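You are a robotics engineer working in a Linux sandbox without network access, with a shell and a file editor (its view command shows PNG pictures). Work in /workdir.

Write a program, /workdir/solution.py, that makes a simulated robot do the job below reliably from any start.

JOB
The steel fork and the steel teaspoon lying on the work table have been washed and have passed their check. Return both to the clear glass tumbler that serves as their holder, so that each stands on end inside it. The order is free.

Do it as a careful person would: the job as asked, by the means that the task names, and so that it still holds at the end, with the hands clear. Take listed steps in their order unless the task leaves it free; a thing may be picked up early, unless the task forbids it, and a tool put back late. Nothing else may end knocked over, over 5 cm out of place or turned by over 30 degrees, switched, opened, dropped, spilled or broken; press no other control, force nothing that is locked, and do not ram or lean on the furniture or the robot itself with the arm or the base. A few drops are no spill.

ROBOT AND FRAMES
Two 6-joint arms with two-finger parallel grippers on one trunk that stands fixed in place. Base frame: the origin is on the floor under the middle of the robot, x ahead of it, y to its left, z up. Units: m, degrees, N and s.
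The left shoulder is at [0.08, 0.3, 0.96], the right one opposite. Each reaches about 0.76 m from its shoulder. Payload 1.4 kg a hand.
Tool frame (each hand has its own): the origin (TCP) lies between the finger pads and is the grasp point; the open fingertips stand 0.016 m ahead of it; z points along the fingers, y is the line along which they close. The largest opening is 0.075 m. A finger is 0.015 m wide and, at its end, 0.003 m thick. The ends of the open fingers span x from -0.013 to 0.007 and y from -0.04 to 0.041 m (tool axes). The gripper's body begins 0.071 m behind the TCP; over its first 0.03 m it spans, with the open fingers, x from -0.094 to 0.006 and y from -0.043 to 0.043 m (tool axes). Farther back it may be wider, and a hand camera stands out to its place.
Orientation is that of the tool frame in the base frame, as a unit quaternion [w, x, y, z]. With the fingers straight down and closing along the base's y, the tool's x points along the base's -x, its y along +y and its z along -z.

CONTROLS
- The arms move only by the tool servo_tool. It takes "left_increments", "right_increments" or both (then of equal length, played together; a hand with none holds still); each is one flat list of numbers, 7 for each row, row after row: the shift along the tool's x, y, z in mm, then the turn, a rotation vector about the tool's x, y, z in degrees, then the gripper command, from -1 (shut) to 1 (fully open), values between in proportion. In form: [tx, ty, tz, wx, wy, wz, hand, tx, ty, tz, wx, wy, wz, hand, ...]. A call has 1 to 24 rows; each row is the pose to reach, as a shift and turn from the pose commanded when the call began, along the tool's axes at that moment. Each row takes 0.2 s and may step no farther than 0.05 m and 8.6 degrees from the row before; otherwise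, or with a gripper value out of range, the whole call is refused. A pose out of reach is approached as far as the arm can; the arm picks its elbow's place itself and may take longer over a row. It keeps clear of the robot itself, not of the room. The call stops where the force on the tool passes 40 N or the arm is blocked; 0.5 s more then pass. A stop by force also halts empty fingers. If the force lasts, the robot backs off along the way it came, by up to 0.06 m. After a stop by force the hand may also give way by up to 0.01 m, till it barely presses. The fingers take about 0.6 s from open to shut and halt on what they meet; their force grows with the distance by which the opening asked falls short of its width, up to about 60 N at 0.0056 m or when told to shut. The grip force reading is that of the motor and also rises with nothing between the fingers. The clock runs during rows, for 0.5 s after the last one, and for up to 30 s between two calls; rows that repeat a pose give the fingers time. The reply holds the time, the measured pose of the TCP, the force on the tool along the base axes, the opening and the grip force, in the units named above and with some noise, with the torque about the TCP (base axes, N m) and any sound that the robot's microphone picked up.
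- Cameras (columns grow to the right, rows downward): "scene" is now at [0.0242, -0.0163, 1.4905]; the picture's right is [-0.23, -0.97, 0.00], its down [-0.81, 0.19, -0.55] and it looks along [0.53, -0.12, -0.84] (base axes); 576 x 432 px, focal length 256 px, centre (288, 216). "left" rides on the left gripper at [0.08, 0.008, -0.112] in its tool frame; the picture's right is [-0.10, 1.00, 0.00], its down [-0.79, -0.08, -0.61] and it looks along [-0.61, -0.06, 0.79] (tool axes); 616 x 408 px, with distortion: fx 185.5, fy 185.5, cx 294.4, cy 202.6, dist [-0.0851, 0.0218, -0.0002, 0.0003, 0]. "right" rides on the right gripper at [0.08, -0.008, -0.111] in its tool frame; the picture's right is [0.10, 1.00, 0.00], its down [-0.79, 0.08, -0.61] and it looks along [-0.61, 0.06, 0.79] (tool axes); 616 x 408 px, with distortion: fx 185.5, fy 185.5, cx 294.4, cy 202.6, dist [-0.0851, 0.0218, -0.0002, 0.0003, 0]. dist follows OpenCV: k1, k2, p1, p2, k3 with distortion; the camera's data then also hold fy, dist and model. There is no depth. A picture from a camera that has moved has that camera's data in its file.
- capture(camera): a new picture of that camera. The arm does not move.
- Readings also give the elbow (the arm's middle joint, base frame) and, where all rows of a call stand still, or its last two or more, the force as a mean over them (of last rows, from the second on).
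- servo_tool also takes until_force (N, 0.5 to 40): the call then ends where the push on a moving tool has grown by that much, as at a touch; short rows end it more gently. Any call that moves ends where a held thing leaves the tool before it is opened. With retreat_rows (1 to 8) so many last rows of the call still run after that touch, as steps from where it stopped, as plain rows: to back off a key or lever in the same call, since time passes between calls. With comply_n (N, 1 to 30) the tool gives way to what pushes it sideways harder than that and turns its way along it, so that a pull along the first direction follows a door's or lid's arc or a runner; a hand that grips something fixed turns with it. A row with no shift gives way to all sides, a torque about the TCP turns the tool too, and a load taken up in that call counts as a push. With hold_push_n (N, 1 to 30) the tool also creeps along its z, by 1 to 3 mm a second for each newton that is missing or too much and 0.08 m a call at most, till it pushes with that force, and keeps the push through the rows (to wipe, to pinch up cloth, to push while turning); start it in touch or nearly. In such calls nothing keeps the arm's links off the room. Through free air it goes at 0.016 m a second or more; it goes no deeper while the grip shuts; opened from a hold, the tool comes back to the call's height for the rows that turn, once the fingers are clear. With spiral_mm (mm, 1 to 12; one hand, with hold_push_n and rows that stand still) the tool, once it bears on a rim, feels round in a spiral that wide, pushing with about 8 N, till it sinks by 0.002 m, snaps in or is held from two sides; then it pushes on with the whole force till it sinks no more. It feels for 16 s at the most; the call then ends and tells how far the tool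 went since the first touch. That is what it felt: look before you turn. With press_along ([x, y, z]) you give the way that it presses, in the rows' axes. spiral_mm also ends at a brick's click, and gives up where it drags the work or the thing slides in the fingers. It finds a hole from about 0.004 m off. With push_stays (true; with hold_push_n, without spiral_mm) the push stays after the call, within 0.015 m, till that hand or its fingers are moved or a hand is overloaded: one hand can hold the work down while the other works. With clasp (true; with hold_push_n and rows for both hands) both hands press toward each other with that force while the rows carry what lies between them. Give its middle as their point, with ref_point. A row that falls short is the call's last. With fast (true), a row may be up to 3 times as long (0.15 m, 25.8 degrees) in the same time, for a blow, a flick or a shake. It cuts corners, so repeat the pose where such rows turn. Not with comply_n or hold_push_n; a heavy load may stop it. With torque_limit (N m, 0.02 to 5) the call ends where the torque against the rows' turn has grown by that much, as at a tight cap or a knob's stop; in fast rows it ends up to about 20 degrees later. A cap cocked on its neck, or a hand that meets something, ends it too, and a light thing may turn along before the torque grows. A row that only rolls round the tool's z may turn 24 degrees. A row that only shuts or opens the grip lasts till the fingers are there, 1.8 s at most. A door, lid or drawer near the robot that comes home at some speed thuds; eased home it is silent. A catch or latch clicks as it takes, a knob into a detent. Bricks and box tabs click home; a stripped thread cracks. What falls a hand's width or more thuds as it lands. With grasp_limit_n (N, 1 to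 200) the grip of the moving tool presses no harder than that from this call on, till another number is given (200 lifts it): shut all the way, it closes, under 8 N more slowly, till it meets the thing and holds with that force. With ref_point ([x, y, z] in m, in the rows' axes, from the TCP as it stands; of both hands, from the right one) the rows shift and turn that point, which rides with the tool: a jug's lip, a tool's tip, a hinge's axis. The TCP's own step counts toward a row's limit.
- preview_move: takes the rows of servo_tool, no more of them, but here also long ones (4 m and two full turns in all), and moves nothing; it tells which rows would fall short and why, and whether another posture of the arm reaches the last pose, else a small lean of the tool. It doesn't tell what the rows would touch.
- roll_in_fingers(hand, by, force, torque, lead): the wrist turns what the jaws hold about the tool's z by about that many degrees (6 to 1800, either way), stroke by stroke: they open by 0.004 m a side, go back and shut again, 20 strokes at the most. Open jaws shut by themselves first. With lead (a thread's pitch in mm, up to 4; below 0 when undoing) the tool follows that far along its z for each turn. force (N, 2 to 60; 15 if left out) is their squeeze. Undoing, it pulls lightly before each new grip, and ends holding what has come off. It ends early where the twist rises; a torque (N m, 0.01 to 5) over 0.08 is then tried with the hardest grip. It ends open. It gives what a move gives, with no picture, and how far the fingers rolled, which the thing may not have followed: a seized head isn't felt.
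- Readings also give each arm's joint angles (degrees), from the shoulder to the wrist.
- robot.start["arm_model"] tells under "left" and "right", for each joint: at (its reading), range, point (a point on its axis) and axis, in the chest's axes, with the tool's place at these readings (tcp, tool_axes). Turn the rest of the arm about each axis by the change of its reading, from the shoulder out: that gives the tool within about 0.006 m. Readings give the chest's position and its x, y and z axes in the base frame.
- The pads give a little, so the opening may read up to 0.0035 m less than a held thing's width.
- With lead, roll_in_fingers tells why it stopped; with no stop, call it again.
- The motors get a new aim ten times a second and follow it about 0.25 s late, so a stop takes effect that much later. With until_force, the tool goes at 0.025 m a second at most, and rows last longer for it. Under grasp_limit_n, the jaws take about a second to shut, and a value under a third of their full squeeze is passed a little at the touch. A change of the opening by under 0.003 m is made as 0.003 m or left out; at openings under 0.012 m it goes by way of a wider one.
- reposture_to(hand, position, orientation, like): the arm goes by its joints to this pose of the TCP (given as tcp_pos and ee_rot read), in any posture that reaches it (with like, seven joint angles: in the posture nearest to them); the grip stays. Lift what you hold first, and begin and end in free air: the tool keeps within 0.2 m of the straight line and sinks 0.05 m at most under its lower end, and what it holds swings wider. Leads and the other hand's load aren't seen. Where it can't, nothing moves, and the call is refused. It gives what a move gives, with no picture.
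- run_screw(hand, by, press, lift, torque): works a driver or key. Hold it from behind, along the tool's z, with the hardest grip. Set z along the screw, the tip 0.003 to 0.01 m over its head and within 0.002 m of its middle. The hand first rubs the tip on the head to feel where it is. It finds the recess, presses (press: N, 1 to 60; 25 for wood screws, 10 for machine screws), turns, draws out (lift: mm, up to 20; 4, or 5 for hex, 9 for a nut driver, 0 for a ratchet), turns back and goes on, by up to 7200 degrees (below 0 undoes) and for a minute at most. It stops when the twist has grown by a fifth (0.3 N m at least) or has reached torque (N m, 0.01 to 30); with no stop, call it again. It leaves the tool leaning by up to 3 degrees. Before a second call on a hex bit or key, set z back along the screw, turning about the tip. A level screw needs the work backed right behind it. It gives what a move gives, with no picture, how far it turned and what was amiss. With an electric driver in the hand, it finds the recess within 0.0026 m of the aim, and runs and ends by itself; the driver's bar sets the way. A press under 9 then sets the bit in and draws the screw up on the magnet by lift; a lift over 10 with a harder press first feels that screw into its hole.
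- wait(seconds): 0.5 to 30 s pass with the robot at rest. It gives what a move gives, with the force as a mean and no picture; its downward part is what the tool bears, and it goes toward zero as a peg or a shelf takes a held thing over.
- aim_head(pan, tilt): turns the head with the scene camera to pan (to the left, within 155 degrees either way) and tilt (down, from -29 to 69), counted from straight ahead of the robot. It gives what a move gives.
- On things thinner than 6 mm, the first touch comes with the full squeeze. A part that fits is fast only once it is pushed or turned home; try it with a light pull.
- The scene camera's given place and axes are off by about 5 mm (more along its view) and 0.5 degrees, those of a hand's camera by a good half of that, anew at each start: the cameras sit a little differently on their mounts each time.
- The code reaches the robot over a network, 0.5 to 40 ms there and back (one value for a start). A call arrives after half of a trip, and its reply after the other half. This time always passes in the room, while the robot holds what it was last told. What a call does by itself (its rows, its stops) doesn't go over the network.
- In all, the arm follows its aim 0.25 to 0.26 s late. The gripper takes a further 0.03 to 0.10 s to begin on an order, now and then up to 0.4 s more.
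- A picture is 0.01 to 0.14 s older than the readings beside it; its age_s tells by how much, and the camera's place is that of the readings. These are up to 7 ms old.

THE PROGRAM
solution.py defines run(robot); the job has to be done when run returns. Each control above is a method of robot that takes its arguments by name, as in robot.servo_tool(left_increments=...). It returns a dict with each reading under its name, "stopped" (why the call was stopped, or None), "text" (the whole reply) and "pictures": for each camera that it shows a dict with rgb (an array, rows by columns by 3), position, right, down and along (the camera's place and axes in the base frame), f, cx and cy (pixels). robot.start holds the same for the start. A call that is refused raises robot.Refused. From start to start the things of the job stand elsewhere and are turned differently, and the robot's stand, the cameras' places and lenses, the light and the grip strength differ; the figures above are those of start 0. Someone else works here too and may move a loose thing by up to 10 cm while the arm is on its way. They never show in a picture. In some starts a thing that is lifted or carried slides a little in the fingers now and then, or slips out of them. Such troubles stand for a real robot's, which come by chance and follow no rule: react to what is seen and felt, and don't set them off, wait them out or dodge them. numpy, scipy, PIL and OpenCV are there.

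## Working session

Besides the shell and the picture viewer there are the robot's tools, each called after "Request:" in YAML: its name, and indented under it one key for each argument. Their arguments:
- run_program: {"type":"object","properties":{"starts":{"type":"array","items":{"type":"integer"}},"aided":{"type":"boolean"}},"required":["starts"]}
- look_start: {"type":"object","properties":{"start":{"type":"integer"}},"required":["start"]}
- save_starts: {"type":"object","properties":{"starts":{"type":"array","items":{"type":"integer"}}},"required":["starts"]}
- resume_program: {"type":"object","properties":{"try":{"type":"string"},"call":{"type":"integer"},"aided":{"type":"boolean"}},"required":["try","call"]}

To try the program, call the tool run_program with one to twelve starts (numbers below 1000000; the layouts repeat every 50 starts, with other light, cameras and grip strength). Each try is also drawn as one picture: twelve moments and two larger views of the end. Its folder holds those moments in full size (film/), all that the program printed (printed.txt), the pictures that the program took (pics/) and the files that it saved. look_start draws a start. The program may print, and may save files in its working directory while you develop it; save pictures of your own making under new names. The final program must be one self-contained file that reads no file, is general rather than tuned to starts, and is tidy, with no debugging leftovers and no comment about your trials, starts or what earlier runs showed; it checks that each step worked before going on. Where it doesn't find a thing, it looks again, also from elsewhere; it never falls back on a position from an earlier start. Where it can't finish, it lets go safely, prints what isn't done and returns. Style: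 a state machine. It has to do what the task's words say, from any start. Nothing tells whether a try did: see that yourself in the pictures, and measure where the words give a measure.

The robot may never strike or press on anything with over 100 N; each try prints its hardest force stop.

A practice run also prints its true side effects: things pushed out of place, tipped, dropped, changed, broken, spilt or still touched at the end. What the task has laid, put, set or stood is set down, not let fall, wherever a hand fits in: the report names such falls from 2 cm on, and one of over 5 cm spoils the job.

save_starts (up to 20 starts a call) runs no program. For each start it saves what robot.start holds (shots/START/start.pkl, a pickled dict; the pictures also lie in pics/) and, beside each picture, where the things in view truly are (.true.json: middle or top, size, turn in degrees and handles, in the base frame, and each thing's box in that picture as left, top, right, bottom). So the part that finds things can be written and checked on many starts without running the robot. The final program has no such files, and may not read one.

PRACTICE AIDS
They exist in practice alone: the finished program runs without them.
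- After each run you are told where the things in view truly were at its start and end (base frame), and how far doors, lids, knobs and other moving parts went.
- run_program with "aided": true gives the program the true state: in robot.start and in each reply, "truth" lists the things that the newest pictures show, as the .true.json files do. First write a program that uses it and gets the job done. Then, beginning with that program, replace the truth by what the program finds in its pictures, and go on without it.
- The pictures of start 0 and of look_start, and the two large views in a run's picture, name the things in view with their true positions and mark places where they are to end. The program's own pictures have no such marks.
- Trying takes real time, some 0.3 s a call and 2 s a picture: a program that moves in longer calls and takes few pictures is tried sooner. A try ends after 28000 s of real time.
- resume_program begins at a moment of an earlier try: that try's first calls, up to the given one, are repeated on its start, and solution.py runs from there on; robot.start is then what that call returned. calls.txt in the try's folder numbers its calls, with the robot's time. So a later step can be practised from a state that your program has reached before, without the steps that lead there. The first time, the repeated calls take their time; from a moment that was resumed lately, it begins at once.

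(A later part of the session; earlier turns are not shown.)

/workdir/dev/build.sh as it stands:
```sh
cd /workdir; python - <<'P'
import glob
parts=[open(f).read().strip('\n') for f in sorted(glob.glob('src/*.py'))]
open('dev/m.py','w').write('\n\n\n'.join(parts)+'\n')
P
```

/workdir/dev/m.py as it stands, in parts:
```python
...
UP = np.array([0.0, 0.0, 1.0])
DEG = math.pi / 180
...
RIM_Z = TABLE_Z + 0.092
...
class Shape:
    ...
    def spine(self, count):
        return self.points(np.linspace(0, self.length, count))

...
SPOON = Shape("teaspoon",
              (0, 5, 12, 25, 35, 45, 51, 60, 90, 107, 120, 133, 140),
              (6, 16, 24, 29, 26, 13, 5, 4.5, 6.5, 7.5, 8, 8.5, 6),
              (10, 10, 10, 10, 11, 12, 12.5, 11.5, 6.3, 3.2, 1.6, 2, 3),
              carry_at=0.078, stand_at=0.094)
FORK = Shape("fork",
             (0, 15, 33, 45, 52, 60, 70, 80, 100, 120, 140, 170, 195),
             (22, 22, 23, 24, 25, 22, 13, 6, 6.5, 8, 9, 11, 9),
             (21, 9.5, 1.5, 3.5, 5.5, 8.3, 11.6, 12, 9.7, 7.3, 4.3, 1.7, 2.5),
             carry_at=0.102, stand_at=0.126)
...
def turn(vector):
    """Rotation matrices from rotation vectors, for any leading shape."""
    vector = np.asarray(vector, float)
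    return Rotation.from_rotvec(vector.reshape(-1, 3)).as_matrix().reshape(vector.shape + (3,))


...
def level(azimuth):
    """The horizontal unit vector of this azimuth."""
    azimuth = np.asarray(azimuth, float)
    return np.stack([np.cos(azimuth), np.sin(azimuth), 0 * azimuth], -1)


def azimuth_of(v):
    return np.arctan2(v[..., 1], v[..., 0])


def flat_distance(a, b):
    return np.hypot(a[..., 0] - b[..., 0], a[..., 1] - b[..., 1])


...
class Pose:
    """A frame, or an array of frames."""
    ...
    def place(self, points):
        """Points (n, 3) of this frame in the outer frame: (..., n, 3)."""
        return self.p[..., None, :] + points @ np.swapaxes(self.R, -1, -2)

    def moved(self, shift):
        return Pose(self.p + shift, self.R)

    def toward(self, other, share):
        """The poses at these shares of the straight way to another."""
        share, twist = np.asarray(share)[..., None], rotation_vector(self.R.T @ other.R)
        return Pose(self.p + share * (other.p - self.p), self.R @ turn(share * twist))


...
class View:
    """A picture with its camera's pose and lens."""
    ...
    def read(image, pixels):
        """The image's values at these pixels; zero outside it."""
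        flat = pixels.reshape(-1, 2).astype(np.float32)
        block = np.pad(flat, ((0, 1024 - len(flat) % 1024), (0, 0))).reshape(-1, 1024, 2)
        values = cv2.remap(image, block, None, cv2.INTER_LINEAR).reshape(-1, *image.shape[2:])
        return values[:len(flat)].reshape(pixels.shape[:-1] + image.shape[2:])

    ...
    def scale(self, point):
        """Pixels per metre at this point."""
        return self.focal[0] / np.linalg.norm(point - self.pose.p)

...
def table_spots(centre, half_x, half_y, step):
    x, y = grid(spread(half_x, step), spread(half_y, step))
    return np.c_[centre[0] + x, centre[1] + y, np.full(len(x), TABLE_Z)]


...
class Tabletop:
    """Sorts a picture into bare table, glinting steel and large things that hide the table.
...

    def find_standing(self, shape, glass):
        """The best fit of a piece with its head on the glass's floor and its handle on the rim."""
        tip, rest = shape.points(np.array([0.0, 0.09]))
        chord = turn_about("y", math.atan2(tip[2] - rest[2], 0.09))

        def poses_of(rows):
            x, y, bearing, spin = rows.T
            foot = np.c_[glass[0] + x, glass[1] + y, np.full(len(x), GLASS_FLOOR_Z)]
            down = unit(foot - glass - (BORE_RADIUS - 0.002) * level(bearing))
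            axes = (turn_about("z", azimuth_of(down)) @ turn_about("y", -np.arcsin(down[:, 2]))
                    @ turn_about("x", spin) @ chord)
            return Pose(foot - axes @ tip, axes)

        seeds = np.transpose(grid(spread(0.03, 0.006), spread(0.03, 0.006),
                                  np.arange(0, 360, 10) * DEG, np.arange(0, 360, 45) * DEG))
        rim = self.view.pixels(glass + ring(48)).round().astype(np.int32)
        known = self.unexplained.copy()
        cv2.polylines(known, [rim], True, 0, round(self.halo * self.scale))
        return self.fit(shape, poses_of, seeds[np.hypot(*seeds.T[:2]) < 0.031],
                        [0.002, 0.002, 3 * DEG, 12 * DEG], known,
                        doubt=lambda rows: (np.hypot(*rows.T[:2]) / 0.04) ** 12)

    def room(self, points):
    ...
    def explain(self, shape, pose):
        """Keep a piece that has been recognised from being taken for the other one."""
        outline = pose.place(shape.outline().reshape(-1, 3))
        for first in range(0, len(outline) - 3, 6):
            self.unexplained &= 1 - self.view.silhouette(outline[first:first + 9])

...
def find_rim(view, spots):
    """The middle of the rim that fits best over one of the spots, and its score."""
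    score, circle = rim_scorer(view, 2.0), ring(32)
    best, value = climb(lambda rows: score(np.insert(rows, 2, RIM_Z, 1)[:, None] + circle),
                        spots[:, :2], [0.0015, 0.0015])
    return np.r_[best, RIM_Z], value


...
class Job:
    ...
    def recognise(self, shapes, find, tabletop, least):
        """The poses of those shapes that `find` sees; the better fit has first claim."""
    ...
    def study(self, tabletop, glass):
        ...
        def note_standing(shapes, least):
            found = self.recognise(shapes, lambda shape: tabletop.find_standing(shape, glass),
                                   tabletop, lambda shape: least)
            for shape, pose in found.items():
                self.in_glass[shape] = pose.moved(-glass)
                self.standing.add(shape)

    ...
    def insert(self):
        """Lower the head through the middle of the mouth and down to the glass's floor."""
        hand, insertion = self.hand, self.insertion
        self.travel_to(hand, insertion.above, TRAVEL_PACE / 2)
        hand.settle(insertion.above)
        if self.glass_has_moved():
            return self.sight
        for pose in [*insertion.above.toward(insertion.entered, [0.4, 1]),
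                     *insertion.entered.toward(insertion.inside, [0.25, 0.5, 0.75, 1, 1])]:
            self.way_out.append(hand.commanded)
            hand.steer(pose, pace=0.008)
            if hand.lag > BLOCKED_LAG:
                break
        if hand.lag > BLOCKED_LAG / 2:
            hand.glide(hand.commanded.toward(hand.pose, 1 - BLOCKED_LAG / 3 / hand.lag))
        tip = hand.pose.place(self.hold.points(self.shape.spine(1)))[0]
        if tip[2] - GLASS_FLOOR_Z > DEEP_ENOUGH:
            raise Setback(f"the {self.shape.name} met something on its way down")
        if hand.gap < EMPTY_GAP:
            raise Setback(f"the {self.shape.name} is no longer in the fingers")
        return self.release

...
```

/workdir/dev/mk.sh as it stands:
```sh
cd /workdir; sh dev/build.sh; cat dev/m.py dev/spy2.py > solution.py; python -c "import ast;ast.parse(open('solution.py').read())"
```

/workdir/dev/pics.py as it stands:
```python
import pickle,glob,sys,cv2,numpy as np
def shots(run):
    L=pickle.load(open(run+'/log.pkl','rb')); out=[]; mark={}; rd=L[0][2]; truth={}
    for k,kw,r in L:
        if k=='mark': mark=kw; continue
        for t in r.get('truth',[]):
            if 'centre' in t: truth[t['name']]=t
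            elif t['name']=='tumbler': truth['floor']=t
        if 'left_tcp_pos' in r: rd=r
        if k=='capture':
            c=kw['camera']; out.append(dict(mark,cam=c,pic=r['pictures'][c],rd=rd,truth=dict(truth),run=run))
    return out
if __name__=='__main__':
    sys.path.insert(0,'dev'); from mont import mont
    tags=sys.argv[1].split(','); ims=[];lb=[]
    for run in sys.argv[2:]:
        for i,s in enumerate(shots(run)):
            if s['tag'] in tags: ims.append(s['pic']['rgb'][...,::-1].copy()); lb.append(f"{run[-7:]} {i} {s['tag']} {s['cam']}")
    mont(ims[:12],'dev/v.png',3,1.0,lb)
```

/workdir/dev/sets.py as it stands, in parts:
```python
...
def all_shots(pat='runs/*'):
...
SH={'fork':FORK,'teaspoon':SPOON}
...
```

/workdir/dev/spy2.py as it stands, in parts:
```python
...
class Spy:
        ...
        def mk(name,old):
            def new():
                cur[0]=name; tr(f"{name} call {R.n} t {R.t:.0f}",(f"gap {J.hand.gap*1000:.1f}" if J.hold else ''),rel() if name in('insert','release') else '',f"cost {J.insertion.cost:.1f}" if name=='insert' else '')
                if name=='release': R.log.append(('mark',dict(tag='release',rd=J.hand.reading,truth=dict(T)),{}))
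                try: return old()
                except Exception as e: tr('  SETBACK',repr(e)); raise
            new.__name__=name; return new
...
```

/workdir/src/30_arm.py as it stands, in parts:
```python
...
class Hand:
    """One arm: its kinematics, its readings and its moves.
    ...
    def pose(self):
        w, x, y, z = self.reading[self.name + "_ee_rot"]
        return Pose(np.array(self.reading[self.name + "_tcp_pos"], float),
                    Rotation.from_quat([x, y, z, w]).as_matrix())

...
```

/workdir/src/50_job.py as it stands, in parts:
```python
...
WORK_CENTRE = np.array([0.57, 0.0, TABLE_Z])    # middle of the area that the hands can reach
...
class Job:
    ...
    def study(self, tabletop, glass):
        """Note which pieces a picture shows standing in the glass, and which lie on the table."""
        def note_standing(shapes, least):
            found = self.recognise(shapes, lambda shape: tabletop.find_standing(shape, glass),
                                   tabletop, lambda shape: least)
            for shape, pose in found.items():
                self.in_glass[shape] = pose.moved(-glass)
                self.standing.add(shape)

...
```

```bash
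cd /workdir && cat dev/t48.py; cat dev/t47.py | head -40
```

```text
from sets import *
import multiprocessing as mp
def state(s,sh):
    t=s['truth'].get(sh.name); g=np.array(s['truth']['floor']['top'])
    return bool(t and flat_distance(np.array(t['centre']),g)<0.05 and t['foot_top_z'][0]<0.93 and t['foot_top_z'][1]>1.0)
def work(run):
    out=[]
    for s in all_shots(run):
        if s['cam']!='scene' or s['tag']!='survey' or 'floor' not in s['truth']: continue
        v=View(s['pic']); g=np.r_[s['truth']['floor']['top'][:2],RIM_Z]; rim,sc=find_rim(v,table_spots(g,0.03,0.03,0.003))
        st=[state(s,sh) for sh in PIECES]
        if not any(st) and len(out)>0: continue
        T=Tabletop(v,WORK_CENTRE,0.15); fits=[T.find_standing(sh,rim) for sh in PIECES]
        i=int(fits[1][1]>fits[0][1]); T.explain(PIECES[i],fits[i][0]); sec=T.find_standing(PIECES[1-i],rim)[1]
        out.append((s['id'],st,[round(f[1],2) for f in fits],i,round(sec,2)))
    return out
if __name__=='__main__':
    runs=[r[9:] for r in sorted(glob.glob('/workdir/runs/02[1-57]*'))]
    with mp.Pool(2) as p: R=sum(p.map(work,runs,1),[])
    pickle.dump(R,open('res_S.pkl','wb'))
    for st in([False,False],[True,False],[False,True],[True,True]):
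        r=[x for x in R if x[1]==st]; print(st,len(r))
        for i in(0,1):
            q=[x for x in r if x[3]==i]
            if q: print('  first',PIECES[i].name,np.sort([x[2][i] for x in q]).round(2)[[0,len(q)//2,-1]],'second',np.sort([x[4] for x in q]).round(2))
from sets import *
import json
tiles=[]
for run in sys.argv[1:]:
    f=sorted(glob.glob('/workdir/'+run+'/pics/*scene.png'))[-1]; im=cv2.imread(f); j=json.load(open(f[:-3]+'json')); j['rgb']=im[...,::-1]
    v=View(j); rim,s=find_rim(v,GLASS_SPOTS); u,w=v.pixels(rim).round().astype(int)
    T=Tabletop(v,WORK_CENTRE,0.15); fits={sh:T.find_standing(sh,rim) for sh in PIECES}
    first=max(fits,key=lambda k:fits[k][1]); other=[p for p in PIECES if p is not first][0]
    T.explain(first,fits[first][0]); second=T.find_standing(other,rim)
    T.unexplained[:]=1; T.explain(other,fits[other][0]); third=T.find_standing(first,rim)
    print(run,{k.name:round(x[1],2) for k,x in fits.items()},'then',other.name,round(second[1],2),'| reverse',first.name,round(third[1],2))
    k=4; t=cv2.resize(im[w-48:w+42,u-40:u+40],None,fx=k,fy=k,interpolation=cv2.INTER_CUBIC)
    st=cv2.cvtColor(cv2.resize(grey(T.steel)[w-48:w+42,u-40:u+40],None,fx=k,fy=k,interpolation=cv2.INTER_NEAREST),cv2.COLOR_GRAY2BGR)
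    draw(st,v,outl(first,fits[first][0]),(0,0,255),k,(u-40,w-48)); draw(st,v,outl(other,second[0]),(0,255,0),k,(u-40,w-48))
    tiles.append(np.vstack([t,st]))
cv2.imwrite('/workdir/dev/v.png',np.hstack(tiles))
```

```bash
cd /workdir && cat > dev/t50.py <<'P'
import pickle,sys,glob,os,numpy as np
sys.path.insert(0,'dev'); from m import *
np.set_printoptions(precision=1,suppress=True,linewidth=200)
rows=[];leans=[]
for run in sorted(glob.glob('runs/02[2-7]*')+glob.glob('runs/03[19]*')):
    f=run+'/log.pkl'
    if not os.path.exists(f): continue
    L=pickle.load(open(f,'rb'))
    class R: start=L[0][2]
    Hs={h:Hand(R,h) for h in('left','right')}; step=None; T={}; wait=None
    for k,kw,r in L:
        for t in r.get('truth',[]):
            if 'centre' in t: T[t['name']]=t
            elif t['name']=='tumbler': T['floor']=t
        if k=='mark':
            if kw['tag']=='insert': step=0; mk=kw
            else: step=None
            if kw['tag']=='release' : wait=mk
            elif kw['tag']=='survey' and wait is not None:
                if wait['shape']=='teaspoon' and 'teaspoon' in kw['in_glass'] and 'floor' in T:
                    p,Rr=kw['in_glass']['teaspoon']; exp=azimuth_of(-Rr[:,0]); t=T['teaspoon']
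                    d=np.array(t['centre'])-T['floor']['top']
                    if d[2]>0.04: leans.append((run[5:],round(((t['yaw']*DEG+np.pi-exp+np.pi)%(2*np.pi)-np.pi)/DEG),round(((azimuth_of(d)-exp+np.pi)%(2*np.pi)-np.pi)/DEG),round(np.hypot(*d[:2])*1000),t['tilt']))
                wait=None
            continue
        if k!='servo_tool': continue
        h='left' if 'left_increments' in kw else 'right'; H=Hs[h]
        inc=np.array(kw[h+'_increments']).reshape(-1,7)
        poses=H.commanded@Pose(inc[:,:3]/1000,turn(inc[:,3:6]*DEG)); H.reading=r
        H.commanded=H.pose if r['stopped'] or any('out of reach' in a for a in r) else poses[-1]
        if step is not None and step<7:
            tip=Pose(*mk['piece']).place((FORK if mk['shape']=='fork' else SPOON).spine(1))[0]
            e=(H.pose.R-H.commanded.R)@tip; a=level(azimuth_of(mk['glass']-H.base))
            rows.append((mk['shape']=='fork',step,e@a*1000,np.cross(a,e)[2]*1000*H.side)); step+=1
rows=np.array(rows)
for f in(0,1):
    for s in range(7):
        q=rows[(rows[:,0]==f)&(rows[:,1]==s)]; print(f,s,len(q),'ahead',np.percentile(q[:,2],[5,50,95]),'left',np.percentile(q[:,3],[5,50,95]))
print(len(leans),np.sort([l[1] for l in leans]),np.sort([l[2] for l in leans]),np.sort([l[3] for l in leans]),sep='\n')
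P
python dev/t50.py
```

```text
0 0 59 ahead [-3.1 -0.8  0.6] left [-0.5  0.1  0.6]
0 1 59 ahead [-3.  -1.2  0.5] left [-0.5  0.2  0.6]
0 2 59 ahead [-1.9 -0.1  1.1] left [-0.4  0.2  0.4]
0 3 59 ahead [-0.9  0.2  0.8] left [-0.5  0.1  0.4]
0 4 59 ahead [-0.2  0.4  1. ] left [-0.4  0.1  0.4]
0 5 59 ahead [-0.3  0.4  1.9] left [-0.5  0.1  0.4]
0 6 42 ahead [-0.3  0.4  2.9] left [-0.4  0.1  0.4]
1 0 67 ahead [-4.8 -1.8 -0.2] left [-0.9  0.2  0.9]
1 1 67 ahead [-5.2 -1.8  0.3] left [-1.   0.2  0.8]
1 2 67 ahead [-3.5 -0.6  0.9] left [-0.8  0.   0.5]
1 3 67 ahead [-1.8 -0.3  4.3] left [-0.9 -0.   0.6]
1 4 67 ahead [-1.6  0.4 10.3] left [-0.9 -0.   0.5]
1 5 67 ahead [-1.2  1.2  8. ] left [-0.7  0.   0.5]
1 6 55 ahead [-1.1  0.9  5.8] left [-0.6 -0.1  0.4]
58
[-119  -99  -31  -30  -25  -20  -19  -18  -13  -13  -13  -11   -8   -8   -8   -7   -7   -7   -6   -6   -4   -4   -3   -2   -2   -1   -1   -1    0    0    1    2    2    3    3    3    4    4    5
    6    7    8   10   11   12   12   14   16   16   18   19   19   23   24   26   26   30   47]
[-138 -106  -42  -27  -25  -15  -15  -14  -10  -10  -10   -9   -8   -8   -7   -6   -6   -4   -4   -3   -3   -2   -2   -1    0    0    0    1    1    1    2    2    5    5    5    5    5    7    7
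    8    8    8    8    8    9    9    9   10   10   10   11   11   12   13   14   14   28   29]
[12 12 12 12 13 13 13 13 13 13 13 13 13 13 13 13 13 13 13 13 13 13 13 13 13 13 13 13 13 13 13 13 13 13 13 13 13 13 13 13 13 13 13 14 14 14 14 14 14 15 15 15 15 16 16 27 30 33]
```

```bash
cd /workdir && python - <<'P'
def sub(f,a,b):
    t=open(f).read(); assert t.count(a)==1,(f,a); open(f,'w').write(t.replace(a,b))
sub('src/20_vision.py','''    def find_standing(self, shape, glass):
        """The best fit of a piece with its head on the glass's floor and its handle on the rim."""
''','''    def find_standing(self, shape, glass, expected):
        """The best fit of a piece with its head on the glass's floor and its handle on the rim.

        Leaning toward the camera and away from it look alike: an `expected` pose tips the scale.
        """
''')
sub('src/20_vision.py','''            return Pose(foot - axes @ tip, axes)

''','''            return Pose(foot - axes @ tip, axes)

        def doubt(rows):
            x, y, bearing, _ = rows.T
            astray = 1 + np.cos(bearing - azimuth_of(expected.R[:, 0])) if expected else 0
            return (np.hypot(x, y) / 0.04) ** 12 + 0.15 * astray

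''')
sub('src/20_vision.py','''                        [0.002, 0.002, 3 * DEG, 12 * DEG], known,
                        doubt=lambda rows: (np.hypot(*rows.T[:2]) / 0.04) ** 12)
''','''                        [0.002, 0.002, 3 * DEG, 12 * DEG], known, doubt)
''')
sub('src/50_job.py','''            found = self.recognise(shapes, lambda shape: tabletop.find_standing(shape, glass),
                                   tabletop, lambda shape: least)
''','''            found = self.recognise(
                shapes, lambda shape: tabletop.find_standing(shape, glass, self.in_glass.get(shape)),
                tabletop, lambda shape: least)
''')
sub('src/50_job.py','''        for pose in [*insertion.above.toward(insertion.entered, [0.4, 1]),
                     *insertion.entered.toward(insertion.inside, [0.25, 0.5, 0.75, 1, 1])]:
''','''        lined_up = insertion.inside.moved(0.038 * UP)
        for pose in [*insertion.above.toward(insertion.entered, [0.4, 1]),
                     *insertion.entered.toward(lined_up, [0.5, 1]),
                     *lined_up.toward(insertion.inside, [0.35, 0.7, 1, 1])]:
''')
P
sh dev/build.sh; awk 'length>100' dev/m.py; cat dev/sets.py | head -40
```

```text
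                shapes, lambda shape: tabletop.find_standing(shape, glass, self.in_glass.get(shape)),
import sys,glob,pickle,os; sys.path.insert(0,'/workdir/dev')
from pics import shots
from data import start_shot
from mont import mont
from m import *
np.set_printoptions(precision=4,suppress=True,linewidth=200)
class Stub:
    def __init__(s,rd): s.start=rd
def hand_of(s,name=None): return Hand(Stub(s['rd']),name or s['cam'])
def all_shots(pat='runs/*'):
    out=[]
    for run in sorted(glob.glob('/workdir/'+pat)):
        if os.path.exists(run+'/log.pkl'):
            try: S=shots(run)
            except Exception as e: continue
            for i,x in enumerate(S):
                if 'tag' in x: x['id']=f"{run.split('/')[-1].replace('_start','s')}:{i}"; out.append(x)
    return out
def starts():
    out=[start_shot(s) for s in range(50)]
    for x in out: x['id']=x['run']
    return out
SH={'fork':FORK,'teaspoon':SPOON}
def tplace(s,sh): t=s['truth'][sh.name]; return lying(t['centre'][0],t['centre'][1],t['yaw']*DEG)
def is_lying(s,sh): t=s['truth'].get(sh.name); return t and t['foot_top_z'][1]<0.93 and t['foot_top_z'][0]<0.903
def grey(a,k=1): return np.clip(a*k*255,0,255).astype(np.uint8)
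def draw(im,v,pts,col,k=1,off=(0,0)):
    p=((v.pixels(pts)+0.5-off)*k*16).astype(np.int32); cv2.polylines(im,[p],False,col,1,cv2.LINE_AA,4)
def outl(sh,pl):
    o=sh.outline(40); return pl.place(np.r_[o[:,0],o[::-1,2],o[:1,0]])
```

```bash
cd /workdir && python - <<'P'
def sub(f,a,b):
    t=open(f).read(); assert t.count(a)==1,(f,a); open(f,'w').write(t.replace(a,b))
sub('src/50_job.py','''        def note_standing(shapes, least):
            found = self.recognise(
                shapes, lambda shape: tabletop.find_standing(shape, glass, self.in_glass.get(shape)),
                tabletop, lambda shape: least)
            for shape, pose in found.items():
''','''        def find_standing(shape):
            return tabletop.find_standing(shape, glass, self.in_glass.get(shape))

        def note_standing(shapes, least):
            found = self.recognise(shapes, find_standing, tabletop, lambda shape: least)
            for shape, pose in found.items():
''')
P
sh dev/build.sh; cat > dev/t51.py <<'P'
from sets import *
import multiprocessing as mp
def state(s,sh):
    t=s['truth'].get(sh.name); g=np.array(s['truth']['floor']['top'])
    return bool(t and flat_distance(np.array(t['centre']),g)<0.05 and t['foot_top_z'][0]<0.93 and t['foot_top_z'][1]>1.0)
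def work(run):
    out=[]; exp={}
    for s in all_shots(run):
        if s['cam']!='scene' or s['tag']!='survey' or 'floor' not in s['truth']: continue
        new=[n for n in s['in_glass'] if n not in exp]
        if not new: continue
        for n in new: exp[n]=Pose(*s['in_glass'][n])
        v=View(s['pic']); g=np.r_[s['truth']['floor']['top'][:2],RIM_Z]; rim,sc=find_rim(v,table_spots(g,0.03,0.03,0.003))
        res=[]
        for prior in(0,1):
            T=Tabletop(v,WORK_CENTRE,0.15); shapes=[SH[n] for n in exp]; r={}
            while shapes:
                fits=[(*T.find_standing(sh,rim,exp[sh.name] if prior else None),sh) for sh in shapes]
                p,sc,sh=max(fits,key=lambda f:f[1]); T.explain(sh,p); shapes.remove(sh)
                c=p.place(np.array([[0,0,0.011 if sh is FORK else 0.007]]))[0]
                r[sh.name]=(round(sc,2),round(1000*flat_distance(c-rim,np.array(s['truth'][sh.name]['centre'])-g)))
            res.append(r)
        for n in exp: out.append((s['id'],len(exp),n,state(s,SH[n]),*res[0][n],*res[1][n]))
    return out
if __name__=='__main__':
    runs=[r[9:] for r in sorted(glob.glob('/workdir/runs/02[2-57]*')+glob.glob('/workdir/runs/03[19]*'))]
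    with mp.Pool(2) as p: R=sum(p.map(work,runs,1),[])
    for k,n in((1,'teaspoon'),(2,'teaspoon'),(2,'fork')):
        q=np.array([x[4:] for x in R if x[1:4]==(k,n,True)])
        print(k,n,len(q),'wrong',(q[:,1]>20).sum(),'->',(q[:,3]>20).sum(),'scores',np.sort(q[:,0])[:10],np.sort(q[:,2])[:14])
    print([x for x in R if not x[3]]); print([x for x in R if x[1]==1 and x[7]>20])
P
cd dev && time python t51.py
```

```text
1 teaspoon 58 wrong 5 -> 0 scores [0.35 0.41 0.46 0.46 0.49 0.5  0.5  0.5  0.51 0.51] [0.15 0.16 0.39 0.41 0.42 0.43 0.46 0.48 0.48 0.49 0.51 0.51 0.51 0.51]
2 teaspoon 57 wrong 12 -> 0 scores [-0.02  0.   -0.    0.05  0.06  0.09  0.13  0.16  0.17  0.17] [-0.04 -0.   -0.   -0.   -0.    0.01  0.05  0.05  0.06  0.08  0.1   0.11  0.13  0.15]
2 fork 57 wrong 4 -> 0 scores [0.07 0.08 0.21 0.26 0.27 0.31 0.31 0.33 0.34 0.35] [-0.06  0.03  0.09  0.13  0.16  0.2   0.27  0.29  0.3   0.31  0.32  0.33  0.34  0.38]
[]
[]
real	1m10.643s
user	2m1.368s
sys	0m17.352s
```

```bash
cd /workdir && sh dev/mk.sh
```

```text
(no output)
```

Request:
run_program:
  starts: [230,232,236,237,238,239,240,241,242,243,244,245]
  aided: true

```text
start 230: the program ran to its end; ended at 215 s after 115 calls; force stops 0; side effects: none; picture: runs/040_start230/film.png
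truly, at the start (base frame, m): fork middle [0.505, 0.142, 0.911], turned -67.0 degrees; tumbler top [0.764, -0.028, 0.912], turned -140.0 degrees; teaspoon middle [0.525, -0.099, 0.907], turned 116.0 degrees; utensil drawer middle [0.606, -0.45, 0.768], slid to 0.0 (shut 0.0, open 0.34); cutlery drawer middle [0.606, 0.127, 0.768], slid to 0.0 (shut 0.0, open 0.34)
truly, at the end (base frame, m): fork middle [0.79, -0.008, 0.994], turned -154.0 degrees; tumbler top [0.764, -0.028, 0.912], turned -140.0 degrees; teaspoon middle [0.79, -0.03, 0.973], turned -137.0 degrees
truly, parts that move: utensil drawer slides from 0 (shut) to 340 (open) mm: 0 at the start, 0 to 0 on the way, 0 at the end; cutlery drawer slides from 0 (shut) to 340 (open) mm: 0 at the start, 0 to 0 on the way, 0 at the end; wire clamp lever turns from 0 (shut) to 155 (open) degrees: -0 at the start, -0 to -0 on the way, -0 at the end; wooden jar lid turns from 0 (shut) to 125 (open) degrees: -0 at the start, -0 to -0 on the way, -0 at the end; wire clamp bow slides from 0 (shut) to 9 (open) mm: 1.5 at the start, 1.5 to 1.5 on the way, 1.5 at the end
The teaspoon stands in the glass.
The fork stands in the glass.

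start 232: the program ran to its end; ended at 201 s after 100 calls; force stops 0; side effects: none; picture: runs/040_start232/film.png
truly, at the start (base frame, m): fork middle [0.507, 0.239, 0.911], turned -71.0 degrees; tumbler top [0.695, 0.055, 0.912], turned 122.0 degrees; teaspoon middle [0.473, -0.008, 0.907], turned -147.0 degrees; utensil drawer middle [0.506, -0.5, 0.768], slid to 0.0 (shut 0.0, open 0.34); cutlery drawer middle [0.506, 0.077, 0.768], slid to 0.0 (shut 0.0, open 0.34)
truly, at the end (base frame, m): fork middle [0.725, 0.046, 0.99], turned 162.0 degrees; tumbler top [0.695, 0.055, 0.912], turned 122.0 degrees; teaspoon middle [0.722, 0.04, 0.978], turned 127.0 degrees; utensil drawer middle [0.506, -0.5, 0.768], slid to 0.0 (shut 0.0, open 0.34)
truly, parts that move: utensil drawer slides from 0 (shut) to 340 (open) mm: 0 at the start, 0 to 0 on the way, 0 at the end; cutlery drawer slides from 0 (shut) to 340 (open) mm: 0 at the start, 0 to 0 on the way, 0 at the end; wire clamp lever turns from 0 (shut) to 155 (open) degrees: -0 at the start, -0 to -0 on the way, -0 at the end; wooden jar lid turns from 0 (shut) to 125 (open) degrees: -0 at the start, -0 to -0 on the way, -0 at the end; wire clamp bow slides from 0 (shut) to 9 (open) mm: 1.5 at the start, 1.5 to 1.5 on the way, 1.5 at the end
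The teaspoon stands in the glass.
The fork stands in the glass.

start 236: the program ran to its end; ended at 596 s after 322 calls; force stops 1, the hardest at 40 N; side effects: none; picture: runs/040_start236/film.png
truly, at the start (base frame, m): fork middle [0.535, 0.141, 0.911], turned 45.0 degrees; tumbler top [0.783, -0.016, 0.912], turned -98.0 degrees; teaspoon middle [0.588, -0.132, 0.907], turned -31.0 degrees; utensil drawer middle [0.606, -0.5, 0.768], slid to 0.0 (shut 0.0, open 0.34); cutlery drawer middle [0.606, 0.077, 0.768], slid to 0.0 (shut 0.0, open 0.34)
truly, at the end (base frame, m): fork middle [0.78, -0.043, 0.99], turned 140.0 degrees; tumbler top [0.757, -0.022, 0.912], turned -97.0 degrees; teaspoon middle [0.783, -0.036, 0.976], turned -161.0 degrees
truly, parts that move: utensil drawer slides from 0 (shut) to 340 (open) mm: 0 at the start, 0 to 0 on the way, 0 at the end; cutlery drawer slides from 0 (shut) to 340 (open) mm: 0 at the start, 0 to 0 on the way, 0 at the end; wire clamp lever turns from 0 (shut) to 155 (open) degrees: -0 at the start, -0 to -0 on the way, -0 at the end; wooden jar lid turns from 0 (shut) to 125 (open) degrees: -0 at the start, -0 to -0 on the way, -0 at the end; wire clamp loop turns from 0 (shut) to 235 (open) degrees: -0.3 at the start, -0.3 to -0.3 on the way, -0.3 at the end; wire clamp bow slides from 0 (shut) to 9 (open) mm: 1.5 at the start, 1.5 to 1.5 on the way, 1.5 at the end
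Setback in step 'insert': the right hand was stopped: stopped in row 17 (right hand): the force on the tool passed its limit at 40 N (the readings are from after the stop); the commanded pose is now the measured one
Setback in step 'pinch': the teaspoon is not in the fingers
Setback in step 'pinch': the teaspoon is not in the fingers
Setback in step 'pinch': the teaspoon is not in the fingers
Setback in step 'pinch': the teaspoon is not in the fingers
Setback in step 'pinch': the teaspoon is not in the fingers
Setback in step 'pinch': the teaspoon is not in the fingers
Setback in step 'pinch': the teaspoon is not in the fingers
Setback in step 'pinch': the teaspoon is not in the fingers
Setback in step 'pinch': the teaspoon is not in the fingers
The teaspoon stands in the glass.
The fork stands in the glass.

start 237: the program ran to its end; ended at 164 s after 88 calls; force stops 0; side effects: none; picture: runs/040_start237/film.png
truly, at the start (base frame, m): fork middle [0.472, 0.105, 0.911], turned -147.0 degrees; tumbler top [0.704, 0.077, 0.912], turned -132.0 degrees; teaspoon middle [0.506, -0.157, 0.907], turned -127.0 degrees; cutlery drawer middle [0.556, 0.077, 0.768], slid to 0.0 (shut 0.0, open 0.34); utensil drawer middle [0.556, -0.5, 0.768], slid to 0.0 (shut 0.0, open 0.34); tumbler middle [0.704, 0.077, 0.946], turned -132.0 degrees
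truly, at the end (base frame, m): fork middle [0.732, 0.067, 0.99], turned 162.0 degrees; tumbler top [0.703, 0.077, 0.912], turned -133.0 degrees; teaspoon middle [0.732, 0.081, 0.975], turned -119.0 degrees; utensil drawer middle [0.556, -0.5, 0.768], slid to 0.0 (shut 0.0, open 0.34)
truly, parts that move: cutlery drawer slides from 0 (shut) to 340 (open) mm: 0 at the start, 0 to 0 on the way, 0 at the end; utensil drawer slides from 0 (shut) to 340 (open) mm: 0 at the start, 0 to 0 on the way, 0 at the end; wire clamp lever turns from 0 (shut) to 155 (open) degrees: -0 at the start, -0 to -0 on the way, -0 at the end; wooden jar lid turns from 0 (shut) to 125 (open) degrees: -0 at the start, -0 to -0 on the way, -0 at the end
Setback in step 'sight': the left hand was stopped: stopped in row 6 (left hand): the held thing left the tool; the commanded pose is now the measured one
The teaspoon stands in the glass.
The fork stands in the glass.

start 238: the program ran to its end; ended at 131 s after 75 calls; force stops 0; side effects: none; picture: runs/040_start238/film.png
truly, at the start (base frame, m): fork middle [0.387, 0.127, 0.911], turned -155.0 degrees; tumbler top [0.643, 0.026, 0.912], turned 174.0 degrees; teaspoon middle [0.492, -0.23, 0.907], turned -147.0 degrees; utensil drawer middle [0.506, -0.55, 0.768], slid to 0.0 (shut 0.0, open 0.34); cutlery drawer middle [0.506, 0.027, 0.768], slid to 0.0 (shut 0.0, open 0.34); tumbler middle [0.643, 0.026, 0.946], turned 174.0 degrees
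truly, at the end (base frame, m): fork middle [0.671, 0.013, 0.99], turned 156.0 degrees; tumbler top [0.643, 0.026, 0.912], turned 174.0 degrees; teaspoon middle [0.672, 0.03, 0.976], turned -121.0 degrees; utensil drawer middle [0.506, -0.55, 0.768], slid to 0.0 (shut 0.0, open 0.34)
truly, parts that move: utensil drawer slides from 0 (shut) to 340 (open) mm: 0 at the start, 0 to 0 on the way, 0 at the end; cutlery drawer slides from 0 (shut) to 340 (open) mm: 0 at the start, 0 to 0 on the way, 0 at the end; wire clamp lever turns from 0 (shut) to 155 (open) degrees: -0 at the start, -0 to -0 on the way, -0 at the end; wire clamp bow slides from 0 (shut) to 9 (open) mm: 1.5 at the start, 1.5 to 1.5 on the way, 1.5 at the end; wooden jar lid turns from 0 (shut) to 125 (open) degrees: -0 at the start, -0 to -0 on the way, -0 at the end; wire clamp loop turns from 0 (shut) to 235 (open) degrees: -0.3 at the start, -0.3 to -0.3 on the way, -0.3 at the end
Setback in step 'approach': the fork is not where it was seen
The teaspoon stands in the glass.
The fork stands in the glass.

start 239: the program ran to its end; ended at 159 s after 90 calls; force stops 0; side effects: none; picture: runs/040_start239/film.png
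truly, at the start (base frame, m): fork middle [0.392, 0.235, 0.911], turned -4.0 degrees; tumbler top [0.616, 0.095, 0.912], turned -21.0 degrees; teaspoon middle [0.475, -0.201, 0.907], turned 161.0 degrees; cutlery drawer middle [0.506, 0.127, 0.768], slid to 0.0 (shut 0.0, open 0.34); utensil drawer middle [0.506, -0.45, 0.768], slid to 0.0 (shut 0.0, open 0.34); tumbler middle [0.616, 0.095, 0.946], turned -21.0 degrees
truly, at the end (base frame, m): fork middle [0.643, 0.079, 0.99], turned 150.0 degrees; teaspoon middle [0.644, 0.09, 0.975], turned -139.0 degrees; utensil drawer middle [0.506, -0.45, 0.768], slid to 0.0 (shut 0.0, open 0.34)
truly, parts that move: cutlery drawer slides from 0 (shut) to 340 (open) mm: 0 at the start, 0 to 0 on the way, 0 at the end; utensil drawer slides from 0 (shut) to 340 (open) mm: 0 at the start, 0 to 0 on the way, 0 at the end; wire clamp lever turns from 0 (shut) to 155 (open) degrees: -0 at the start, -0 to -0 on the way, -0 at the end; wooden jar lid turns from 0 (shut) to 125 (open) degrees: -0 at the start, -0 to -0 on the way, -0 at the end
The teaspoon stands in the glass.
The fork stands in the glass.

start 240: the program ran to its end; ended at 573 s after 261 calls; force stops 0; side effects: none; picture: runs/040_start240/film.png
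truly, at the start (base frame, m): fork middle [0.441, 0.306, 0.911], turned 3.0 degrees; tumbler top [0.646, 0.183, 0.912], turned -47.0 degrees; teaspoon middle [0.629, 0.044, 0.907], turned -79.0 degrees; utensil drawer middle [0.556, -0.4, 0.768], slid to 0.0 (shut 0.0, open 0.34)
truly, at the end (base frame, m): fork middle [0.677, 0.183, 0.99], turned -180.0 degrees; teaspoon middle [0.639, 0.046, 0.907], turned -88.0 degrees; utensil drawer middle [0.556, -0.4, 0.768], slid to 0.0 (shut 0.0, open 0.34)
truly, parts that move: utensil drawer slides from 0 (shut) to 340 (open) mm: 0 at the start, 0 to 0 on the way, 0 at the end; cutlery drawer slides from 0 (shut) to 340 (open) mm: 0 at the start, 0 to 0 on the way, 0 at the end; wire clamp lever turns from 0 (shut) to 155 (open) degrees: -0 at the start, -0 to -0 on the way, -0 at the end; wooden jar lid turns from 0 (shut) to 125 (open) degrees: -0 at the start, -0 to -0 on the way, -0 at the end; wire clamp loop turns from 0 (shut) to 235 (open) degrees: -0.3 at the start, -0.3 to -0.3 on the way, -0.3 at the end; wire clamp bow slides from 0 (shut) to 9 (open) mm: 1.5 at the start, 1.5 to 1.5 on the way, 1.5 at the end
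Setback in step 'pinch': the teaspoon is not in the fingers
Setback in step 'pinch': the teaspoon is not where it was seen
Setback in step 'pinch': the teaspoon is not where it was seen
Setback in step 'pinch': the teaspoon is not where it was seen
Setback in step 'approach': the teaspoon is not where it was seen
Setback in step 'approach': the teaspoon is not where it was seen
Setback in step 'plan': no hand can get at the teaspoon
Not done: the teaspoon is not in the glass.
The fork stands in the glass.

start 241: the program ran to its end; ended at 183 s after 95 calls; force stops 0; side effects: none; picture: runs/040_start241/film.png
truly, at the start (base frame, m): fork middle [0.444, 0.152, 0.911], turned 119.0 degrees; tumbler top [0.76, 0.021, 0.912], turned 76.0 degrees; teaspoon middle [0.436, -0.135, 0.907], turned 42.0 degrees; cutlery drawer middle [0.556, 0.077, 0.768], slid to 0.0 (shut 0.0, open 0.34); utensil drawer middle [0.556, -0.5, 0.768], slid to 0.0 (shut 0.0, open 0.34)
truly, at the end (base frame, m): fork middle [0.782, 0.01, 0.994], turned 154.0 degrees; tumbler top [0.76, 0.021, 0.912], turned 76.0 degrees; teaspoon middle [0.786, 0.012, 0.975], turned 141.0 degrees; utensil drawer middle [0.556, -0.5, 0.768], slid to 0.0 (shut 0.0, open 0.34)
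truly, parts that move: cutlery drawer slides from 0 (shut) to 340 (open) mm: 0 at the start, 0 to 0 on the way, 0 at the end; utensil drawer slides from 0 (shut) to 340 (open) mm: 0 at the start, 0 to 0 on the way, 0 at the end; wire clamp lever turns from 0 (shut) to 155 (open) degrees: -0 at the start, -0 to -0 on the way, -0 at the end; wire clamp bow slides from 0 (shut) to 9 (open) mm: 1.5 at the start, 1.5 to 1.5 on the way, 1.5 at the end; wooden jar lid turns from 0 (shut) to 125 (open) degrees: -0 at the start, -0 to -0 on the way, -0 at the end
The teaspoon stands in the glass.
The fork stands in the glass.

start 242: the program ran to its end; ended at 184 s after 96 calls; force stops 0; side effects: none; picture: runs/040_start242/film.png
truly, at the start (base frame, m): fork middle [0.443, 0.058, 0.911], turned 118.0 degrees; tumbler top [0.754, -0.004, 0.912], turned -50.0 degrees; teaspoon middle [0.476, -0.101, 0.907], turned -8.0 degrees; utensil drawer middle [0.506, -0.55, 0.768], slid to 0.0 (shut 0.0, open 0.34); cutlery drawer middle [0.506, 0.027, 0.768], slid to 0.0 (shut 0.0, open 0.34)
truly, at the end (base frame, m): fork middle [0.781, -0.019, 0.99], turned 151.0 degrees; tumbler top [0.753, -0.004, 0.912], turned -50.0 degrees; teaspoon middle [0.781, -0.013, 0.976], turned -149.0 degrees; utensil drawer middle [0.506, -0.55, 0.768], slid to 0.0 (shut 0.0, open 0.34)
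truly, parts that move: utensil drawer slides from 0 (shut) to 340 (open) mm: 0 at the start, 0 to 0 on the way, 0 at the end; cutlery drawer slides from 0 (shut) to 340 (open) mm: 0 at the start, 0 to 0 on the way, 0 at the end; wire clamp bow slides from 0 (shut) to 9 (open) mm: 1.5 at the start, 1.5 to 1.5 on the way, 1.5 at the end; wire clamp lever turns from 0 (shut) to 155 (open) degrees: -0 at the start, -0 to -0 on the way, -0 at the end; wooden jar lid turns from 0 (shut) to 125 (open) degrees: -0 at the start, -0 to -0 on the way, -0 at the end; wire clamp loop turns from 0 (shut) to 235 (open) degrees: -0.3 at the start, -0.3 to -0.3 on the way, -0.3 at the end
The teaspoon stands in the glass.
The fork stands in the glass.

start 243: the program ran to its end; ended at 142 s after 72 calls; force stops 0; side effects: none; picture: runs/040_start243/film.png
truly, at the start (base frame, m): fork middle [0.528, 0.266, 0.911], turned 49.0 degrees; tumbler top [0.683, -0.057, 0.912], turned 101.0 degrees; teaspoon middle [0.501, -0.237, 0.907], turned -63.0 degrees; utensil drawer middle [0.556, -0.5, 0.768], slid to 0.0 (shut 0.0, open 0.34); cutlery drawer middle [0.556, 0.077, 0.768], slid to 0.0 (shut 0.0, open 0.34); tumbler middle [0.683, -0.057, 0.946], turned 101.0 degrees
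truly, at the end (base frame, m): fork middle [0.708, -0.073, 0.991], turned 147.0 degrees; teaspoon middle [0.708, -0.071, 0.975], turned -162.0 degrees; utensil drawer middle [0.556, -0.5, 0.768], slid to 0.0 (shut 0.0, open 0.34)
truly, parts that move: utensil drawer slides from 0 (shut) to 340 (open) mm: 0 at the start, 0 to 0 on the way, 0 at the end; cutlery drawer slides from 0 (shut) to 340 (open) mm: 0 at the start, 0 to 0 on the way, 0 at the end; wire clamp lever turns from 0 (shut) to 155 (open) degrees: -0 at the start, -0 to -0 on the way, -0 at the end; wooden jar lid turns from 0 (shut) to 125 (open) degrees: -0 at the start, -0 to -0 on the way, -0 at the end
The teaspoon stands in the glass.
The fork stands in the glass.

start 244: the program ran to its end; ended at 247 s after 130 calls; force stops 0; side effects: none; picture: runs/040_start244/film.png
truly, at the start (base frame, m): fork middle [0.451, 0.158, 0.911], turned 117.0 degrees; tumbler top [0.743, -0.021, 0.912], turned -80.0 degrees; teaspoon middle [0.519, -0.178, 0.907], turned 29.0 degrees; cutlery drawer middle [0.556, -0.023, 0.768], slid to 0.0 (shut 0.0, open 0.34)
truly, at the end (base frame, m): fork middle [0.765, -0.039, 0.99], turned 150.0 degrees; tumbler top [0.738, -0.023, 0.912], turned -82.0 degrees; teaspoon middle [0.765, -0.033, 0.975], turned -149.0 degrees; utensil drawer middle [0.556, -0.6, 0.768], slid to 0.0 (shut 0.0, open 0.34)
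truly, parts that move: cutlery drawer slides from 0 (shut) to 340 (open) mm: 0 at the start, 0 to 0 on the way, 0 at the end; utensil drawer slides from 0 (shut) to 340 (open) mm: 0 at the start, 0 to 0 on the way, 0 at the end; wire clamp lever turns from 0 (shut) to 155 (open) degrees: -0 at the start, -0 to -0 on the way, -0 at the end; wooden jar lid turns from 0 (shut) to 125 (open) degrees: -0 at the start, -0 to -0 on the way, -0 at the end; wire clamp bow slides from 0 (shut) to 9 (open) mm: 1.5 at the start, 1.5 to 1.5 on the way, 1.5 at the end; wire clamp loop turns from 0 (shut) to 235 (open) degrees: -0.3 at the start, -0.3 to -0.3 on the way, -0.3 at the end
Setback in step 'sight': the right hand was stopped: stopped in row 4 (right hand): the held thing left the tool; the commanded pose is now the measured one
The teaspoon stands in the glass.
The fork stands in the glass.

start 245: the program ran to its end; ended at 140 s after 74 calls; force stops 0; side effects: none; picture: runs/040_start245/film.png
truly, at the start (base frame, m): fork middle [0.491, 0.109, 0.911], turned 59.0 degrees; tumbler top [0.7, -0.023, 0.912], turned 20.0 degrees; teaspoon middle [0.347, -0.111, 0.907], turned -162.0 degrees; cutlery drawer middle [0.506, 0.127, 0.768], slid to 0.0 (shut 0.0, open 0.34); utensil drawer middle [0.506, -0.45, 0.768], slid to 0.0 (shut 0.0, open 0.34)
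truly, at the end (base frame, m): fork middle [0.726, -0.04, 0.99], turned 150.0 degrees; teaspoon middle [0.728, -0.021, 0.975], turned -119.0 degrees; utensil drawer middle [0.506, -0.45, 0.768], slid to 0.0 (shut 0.0, open 0.34)
truly, parts that move: cutlery drawer slides from 0 (shut) to 340 (open) mm: 0 at the start, 0 to 0 on the way, 0 at the end; utensil drawer slides from 0 (shut) to 340 (open) mm: 0 at the start, 0 to 0 on the way, 0 at the end; wire clamp lever turns from 0 (shut) to 155 (open) degrees: -0 at the start, -0 to -0 on the way, -0 at the end; wire clamp bow slides from 0 (shut) to 9 (open) mm: 1.5 at the start, 1.5 to 1.5 on the way, 1.5 at the end; wire clamp loop turns from 0 (shut) to 235 (open) degrees: -0.3 at the start, -0.3 to -0.3 on the way, -0.3 at the end; wooden jar lid turns from 0 (shut) to 125 (open) degrees: -0 at the start, -0 to -0 on the way, -0 at the end
Setback in step 'approach': the teaspoon is not where it was seen
The teaspoon stands in the glass.
The fork stands in the glass.
```

```bash
cd /workdir && grep -v -E "find_lying|find_rim|look " runs/040_start236/trace.txt | cut -c1-150 | sed -n 1,62p
```

```text
rise call 0 t 0   
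survey call 2 t 4   
plan call 6 t 12   
      grasp right z [ 0.5   0.15 -0.85] x [-0.87  0.09 -0.49] st 0.078 awk 1.2 lay (array([ 0.49, -0.18,  0.9 ]), -60) 0.9s
approach call 6 t 12   
      find_near teaspoon 0.68 at [ 0.597 -0.121  0.918] hd -32 err [ 9 11 11] yaw -31.0 tilt 0 z [0.9, 0.914]
pinch call 8 t 19   
      find_near teaspoon 0.72 at [ 0.596 -0.122  0.919] hd -31 err [ 8 10 12] yaw -31.0 tilt 0 z [0.9, 0.914]
lay call 16 t 31 gap 5.0  
survey call 22 t 41   
plan call 25 t 47   
      grasp right z [-0.01  0.14 -0.99] x [ 1.    0.   -0.01] st 0.094 awk 0.2 lay None 0.0s
approach call 25 t 47   
      find_near teaspoon 0.87 at [ 0.493 -0.175  0.914] hd -88 err [3 9 7] yaw -90.0 tilt 5 z [0.899, 0.915]
pinch call 28 t 55   
      find_near teaspoon 0.83 at [ 0.491 -0.175  0.913] hd -89 err [1 9 6] yaw -90.0 tilt 5 z [0.899, 0.915]
sight call 35 t 66 gap 6.5  
      sight_rim 0.70 give [-0.5  6.8  2.4] glass [-16  -4]
insert call 37 t 70 gap 6.5 true-model(ahead,left,up) [ 1 -2 -4] z [1.006, 1.14] tilt 67 lag 8 cost 3.3
   !! 45 stopped in row 17 (right hand): the force on the tool passed its limit at 40 N (the readings are from after the stop); the commanded pose is 
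  SETBACK Setback('the right hand was stopped: stopped in row 17 (right hand): the force on the tool passed its limit at 40 N (the readings are from a
recover call 45 t 88 gap 6.5  
survey call 58 t 112   
plan call 62 t 120   
      grasp right z [-0.12  0.14 -0.98] x [ 0.99  0.02 -0.12] st 0.094 awk 0.2 lay None 0.0s
approach call 62 t 120   
      find_near teaspoon 0.87 at [ 0.498 -0.171  0.918] hd -89 err [ 4 10 11] yaw -90.0 tilt 5 z [0.899, 0.915]
pinch call 65 t 128   
      find_near teaspoon 0.79 at [ 0.496 -0.173  0.924] hd -89 err [ 2  8 17] yaw -90.0 tilt 5 z [0.899, 0.915]
  SETBACK Setback('the teaspoon is not in the fingers')
recover call 77 t 143 gap 0.0  
survey call 78 t 145   
plan call 82 t 153   
      grasp right z [-0.12  0.14 -0.98] x [ 0.99  0.02 -0.12] st 0.094 awk 0.2 lay None 0.0s
approach call 82 t 153   
      find_near teaspoon 0.86 at [ 0.498 -0.17   0.915] hd -88 err [ 4 11  8] yaw -90.0 tilt 5 z [0.899, 0.915]
pinch call 85 t 161   
      find_near teaspoon 0.80 at [ 0.496 -0.173  0.921] hd -89 err [ 2  8 14] yaw -90.0 tilt 5 z [0.899, 0.915]
  SETBACK Setback('the teaspoon is not in the fingers')
recover call 96 t 175 gap 0.0  
survey call 97 t 177   
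plan call 101 t 185   
      grasp right z [-0.01  0.14 -0.99] x [ 1.    0.   -0.01] st 0.094 awk 0.2 lay None 0.0s
approach call 101 t 185   
      find_near teaspoon 0.87 at [ 0.498 -0.171  0.914] hd -89 err [ 4 10  7] yaw -90.0 tilt 5 z [0.899, 0.915]
pinch call 104 t 193   
      find_near teaspoon 0.75 at [ 0.495 -0.17   0.922] hd -89 err [ 1 11 15] yaw -90.0 tilt 5 z [0.899, 0.915]
  SETBACK Setback('the teaspoon is not in the fingers')
recover call 116 t 208 gap 0.0  
survey call 117 t 210   
plan call 121 t 218   
      grasp right z [-0.12  0.14 -0.98] x [ 0.99  0.02 -0.12] st 0.094 awk 0.2 lay None 1.3s
approach call 121 t 218   
      find_near teaspoon 0.87 at [ 0.498 -0.17   0.915] hd -89 err [ 4 11  8] yaw -90.0 tilt 5 z [0.899, 0.915]
pinch call 124 t 227   
      find_near teaspoon 0.79 at [ 0.496 -0.173  0.922] hd -88 err [ 2  8 15] yaw -90.0 tilt 5 z [0.899, 0.915]
  SETBACK Setback('the teaspoon is not in the fingers')
recover call 136 t 242 gap 0.0  
survey call 137 t 244   
plan call 141 t 252   
      grasp right z [ 0.1   0.14 -0.98] x [ 0.99 -0.01  0.1 ] st 0.094 awk 0.2 lay None 1.0s
approach call 141 t 252   
```

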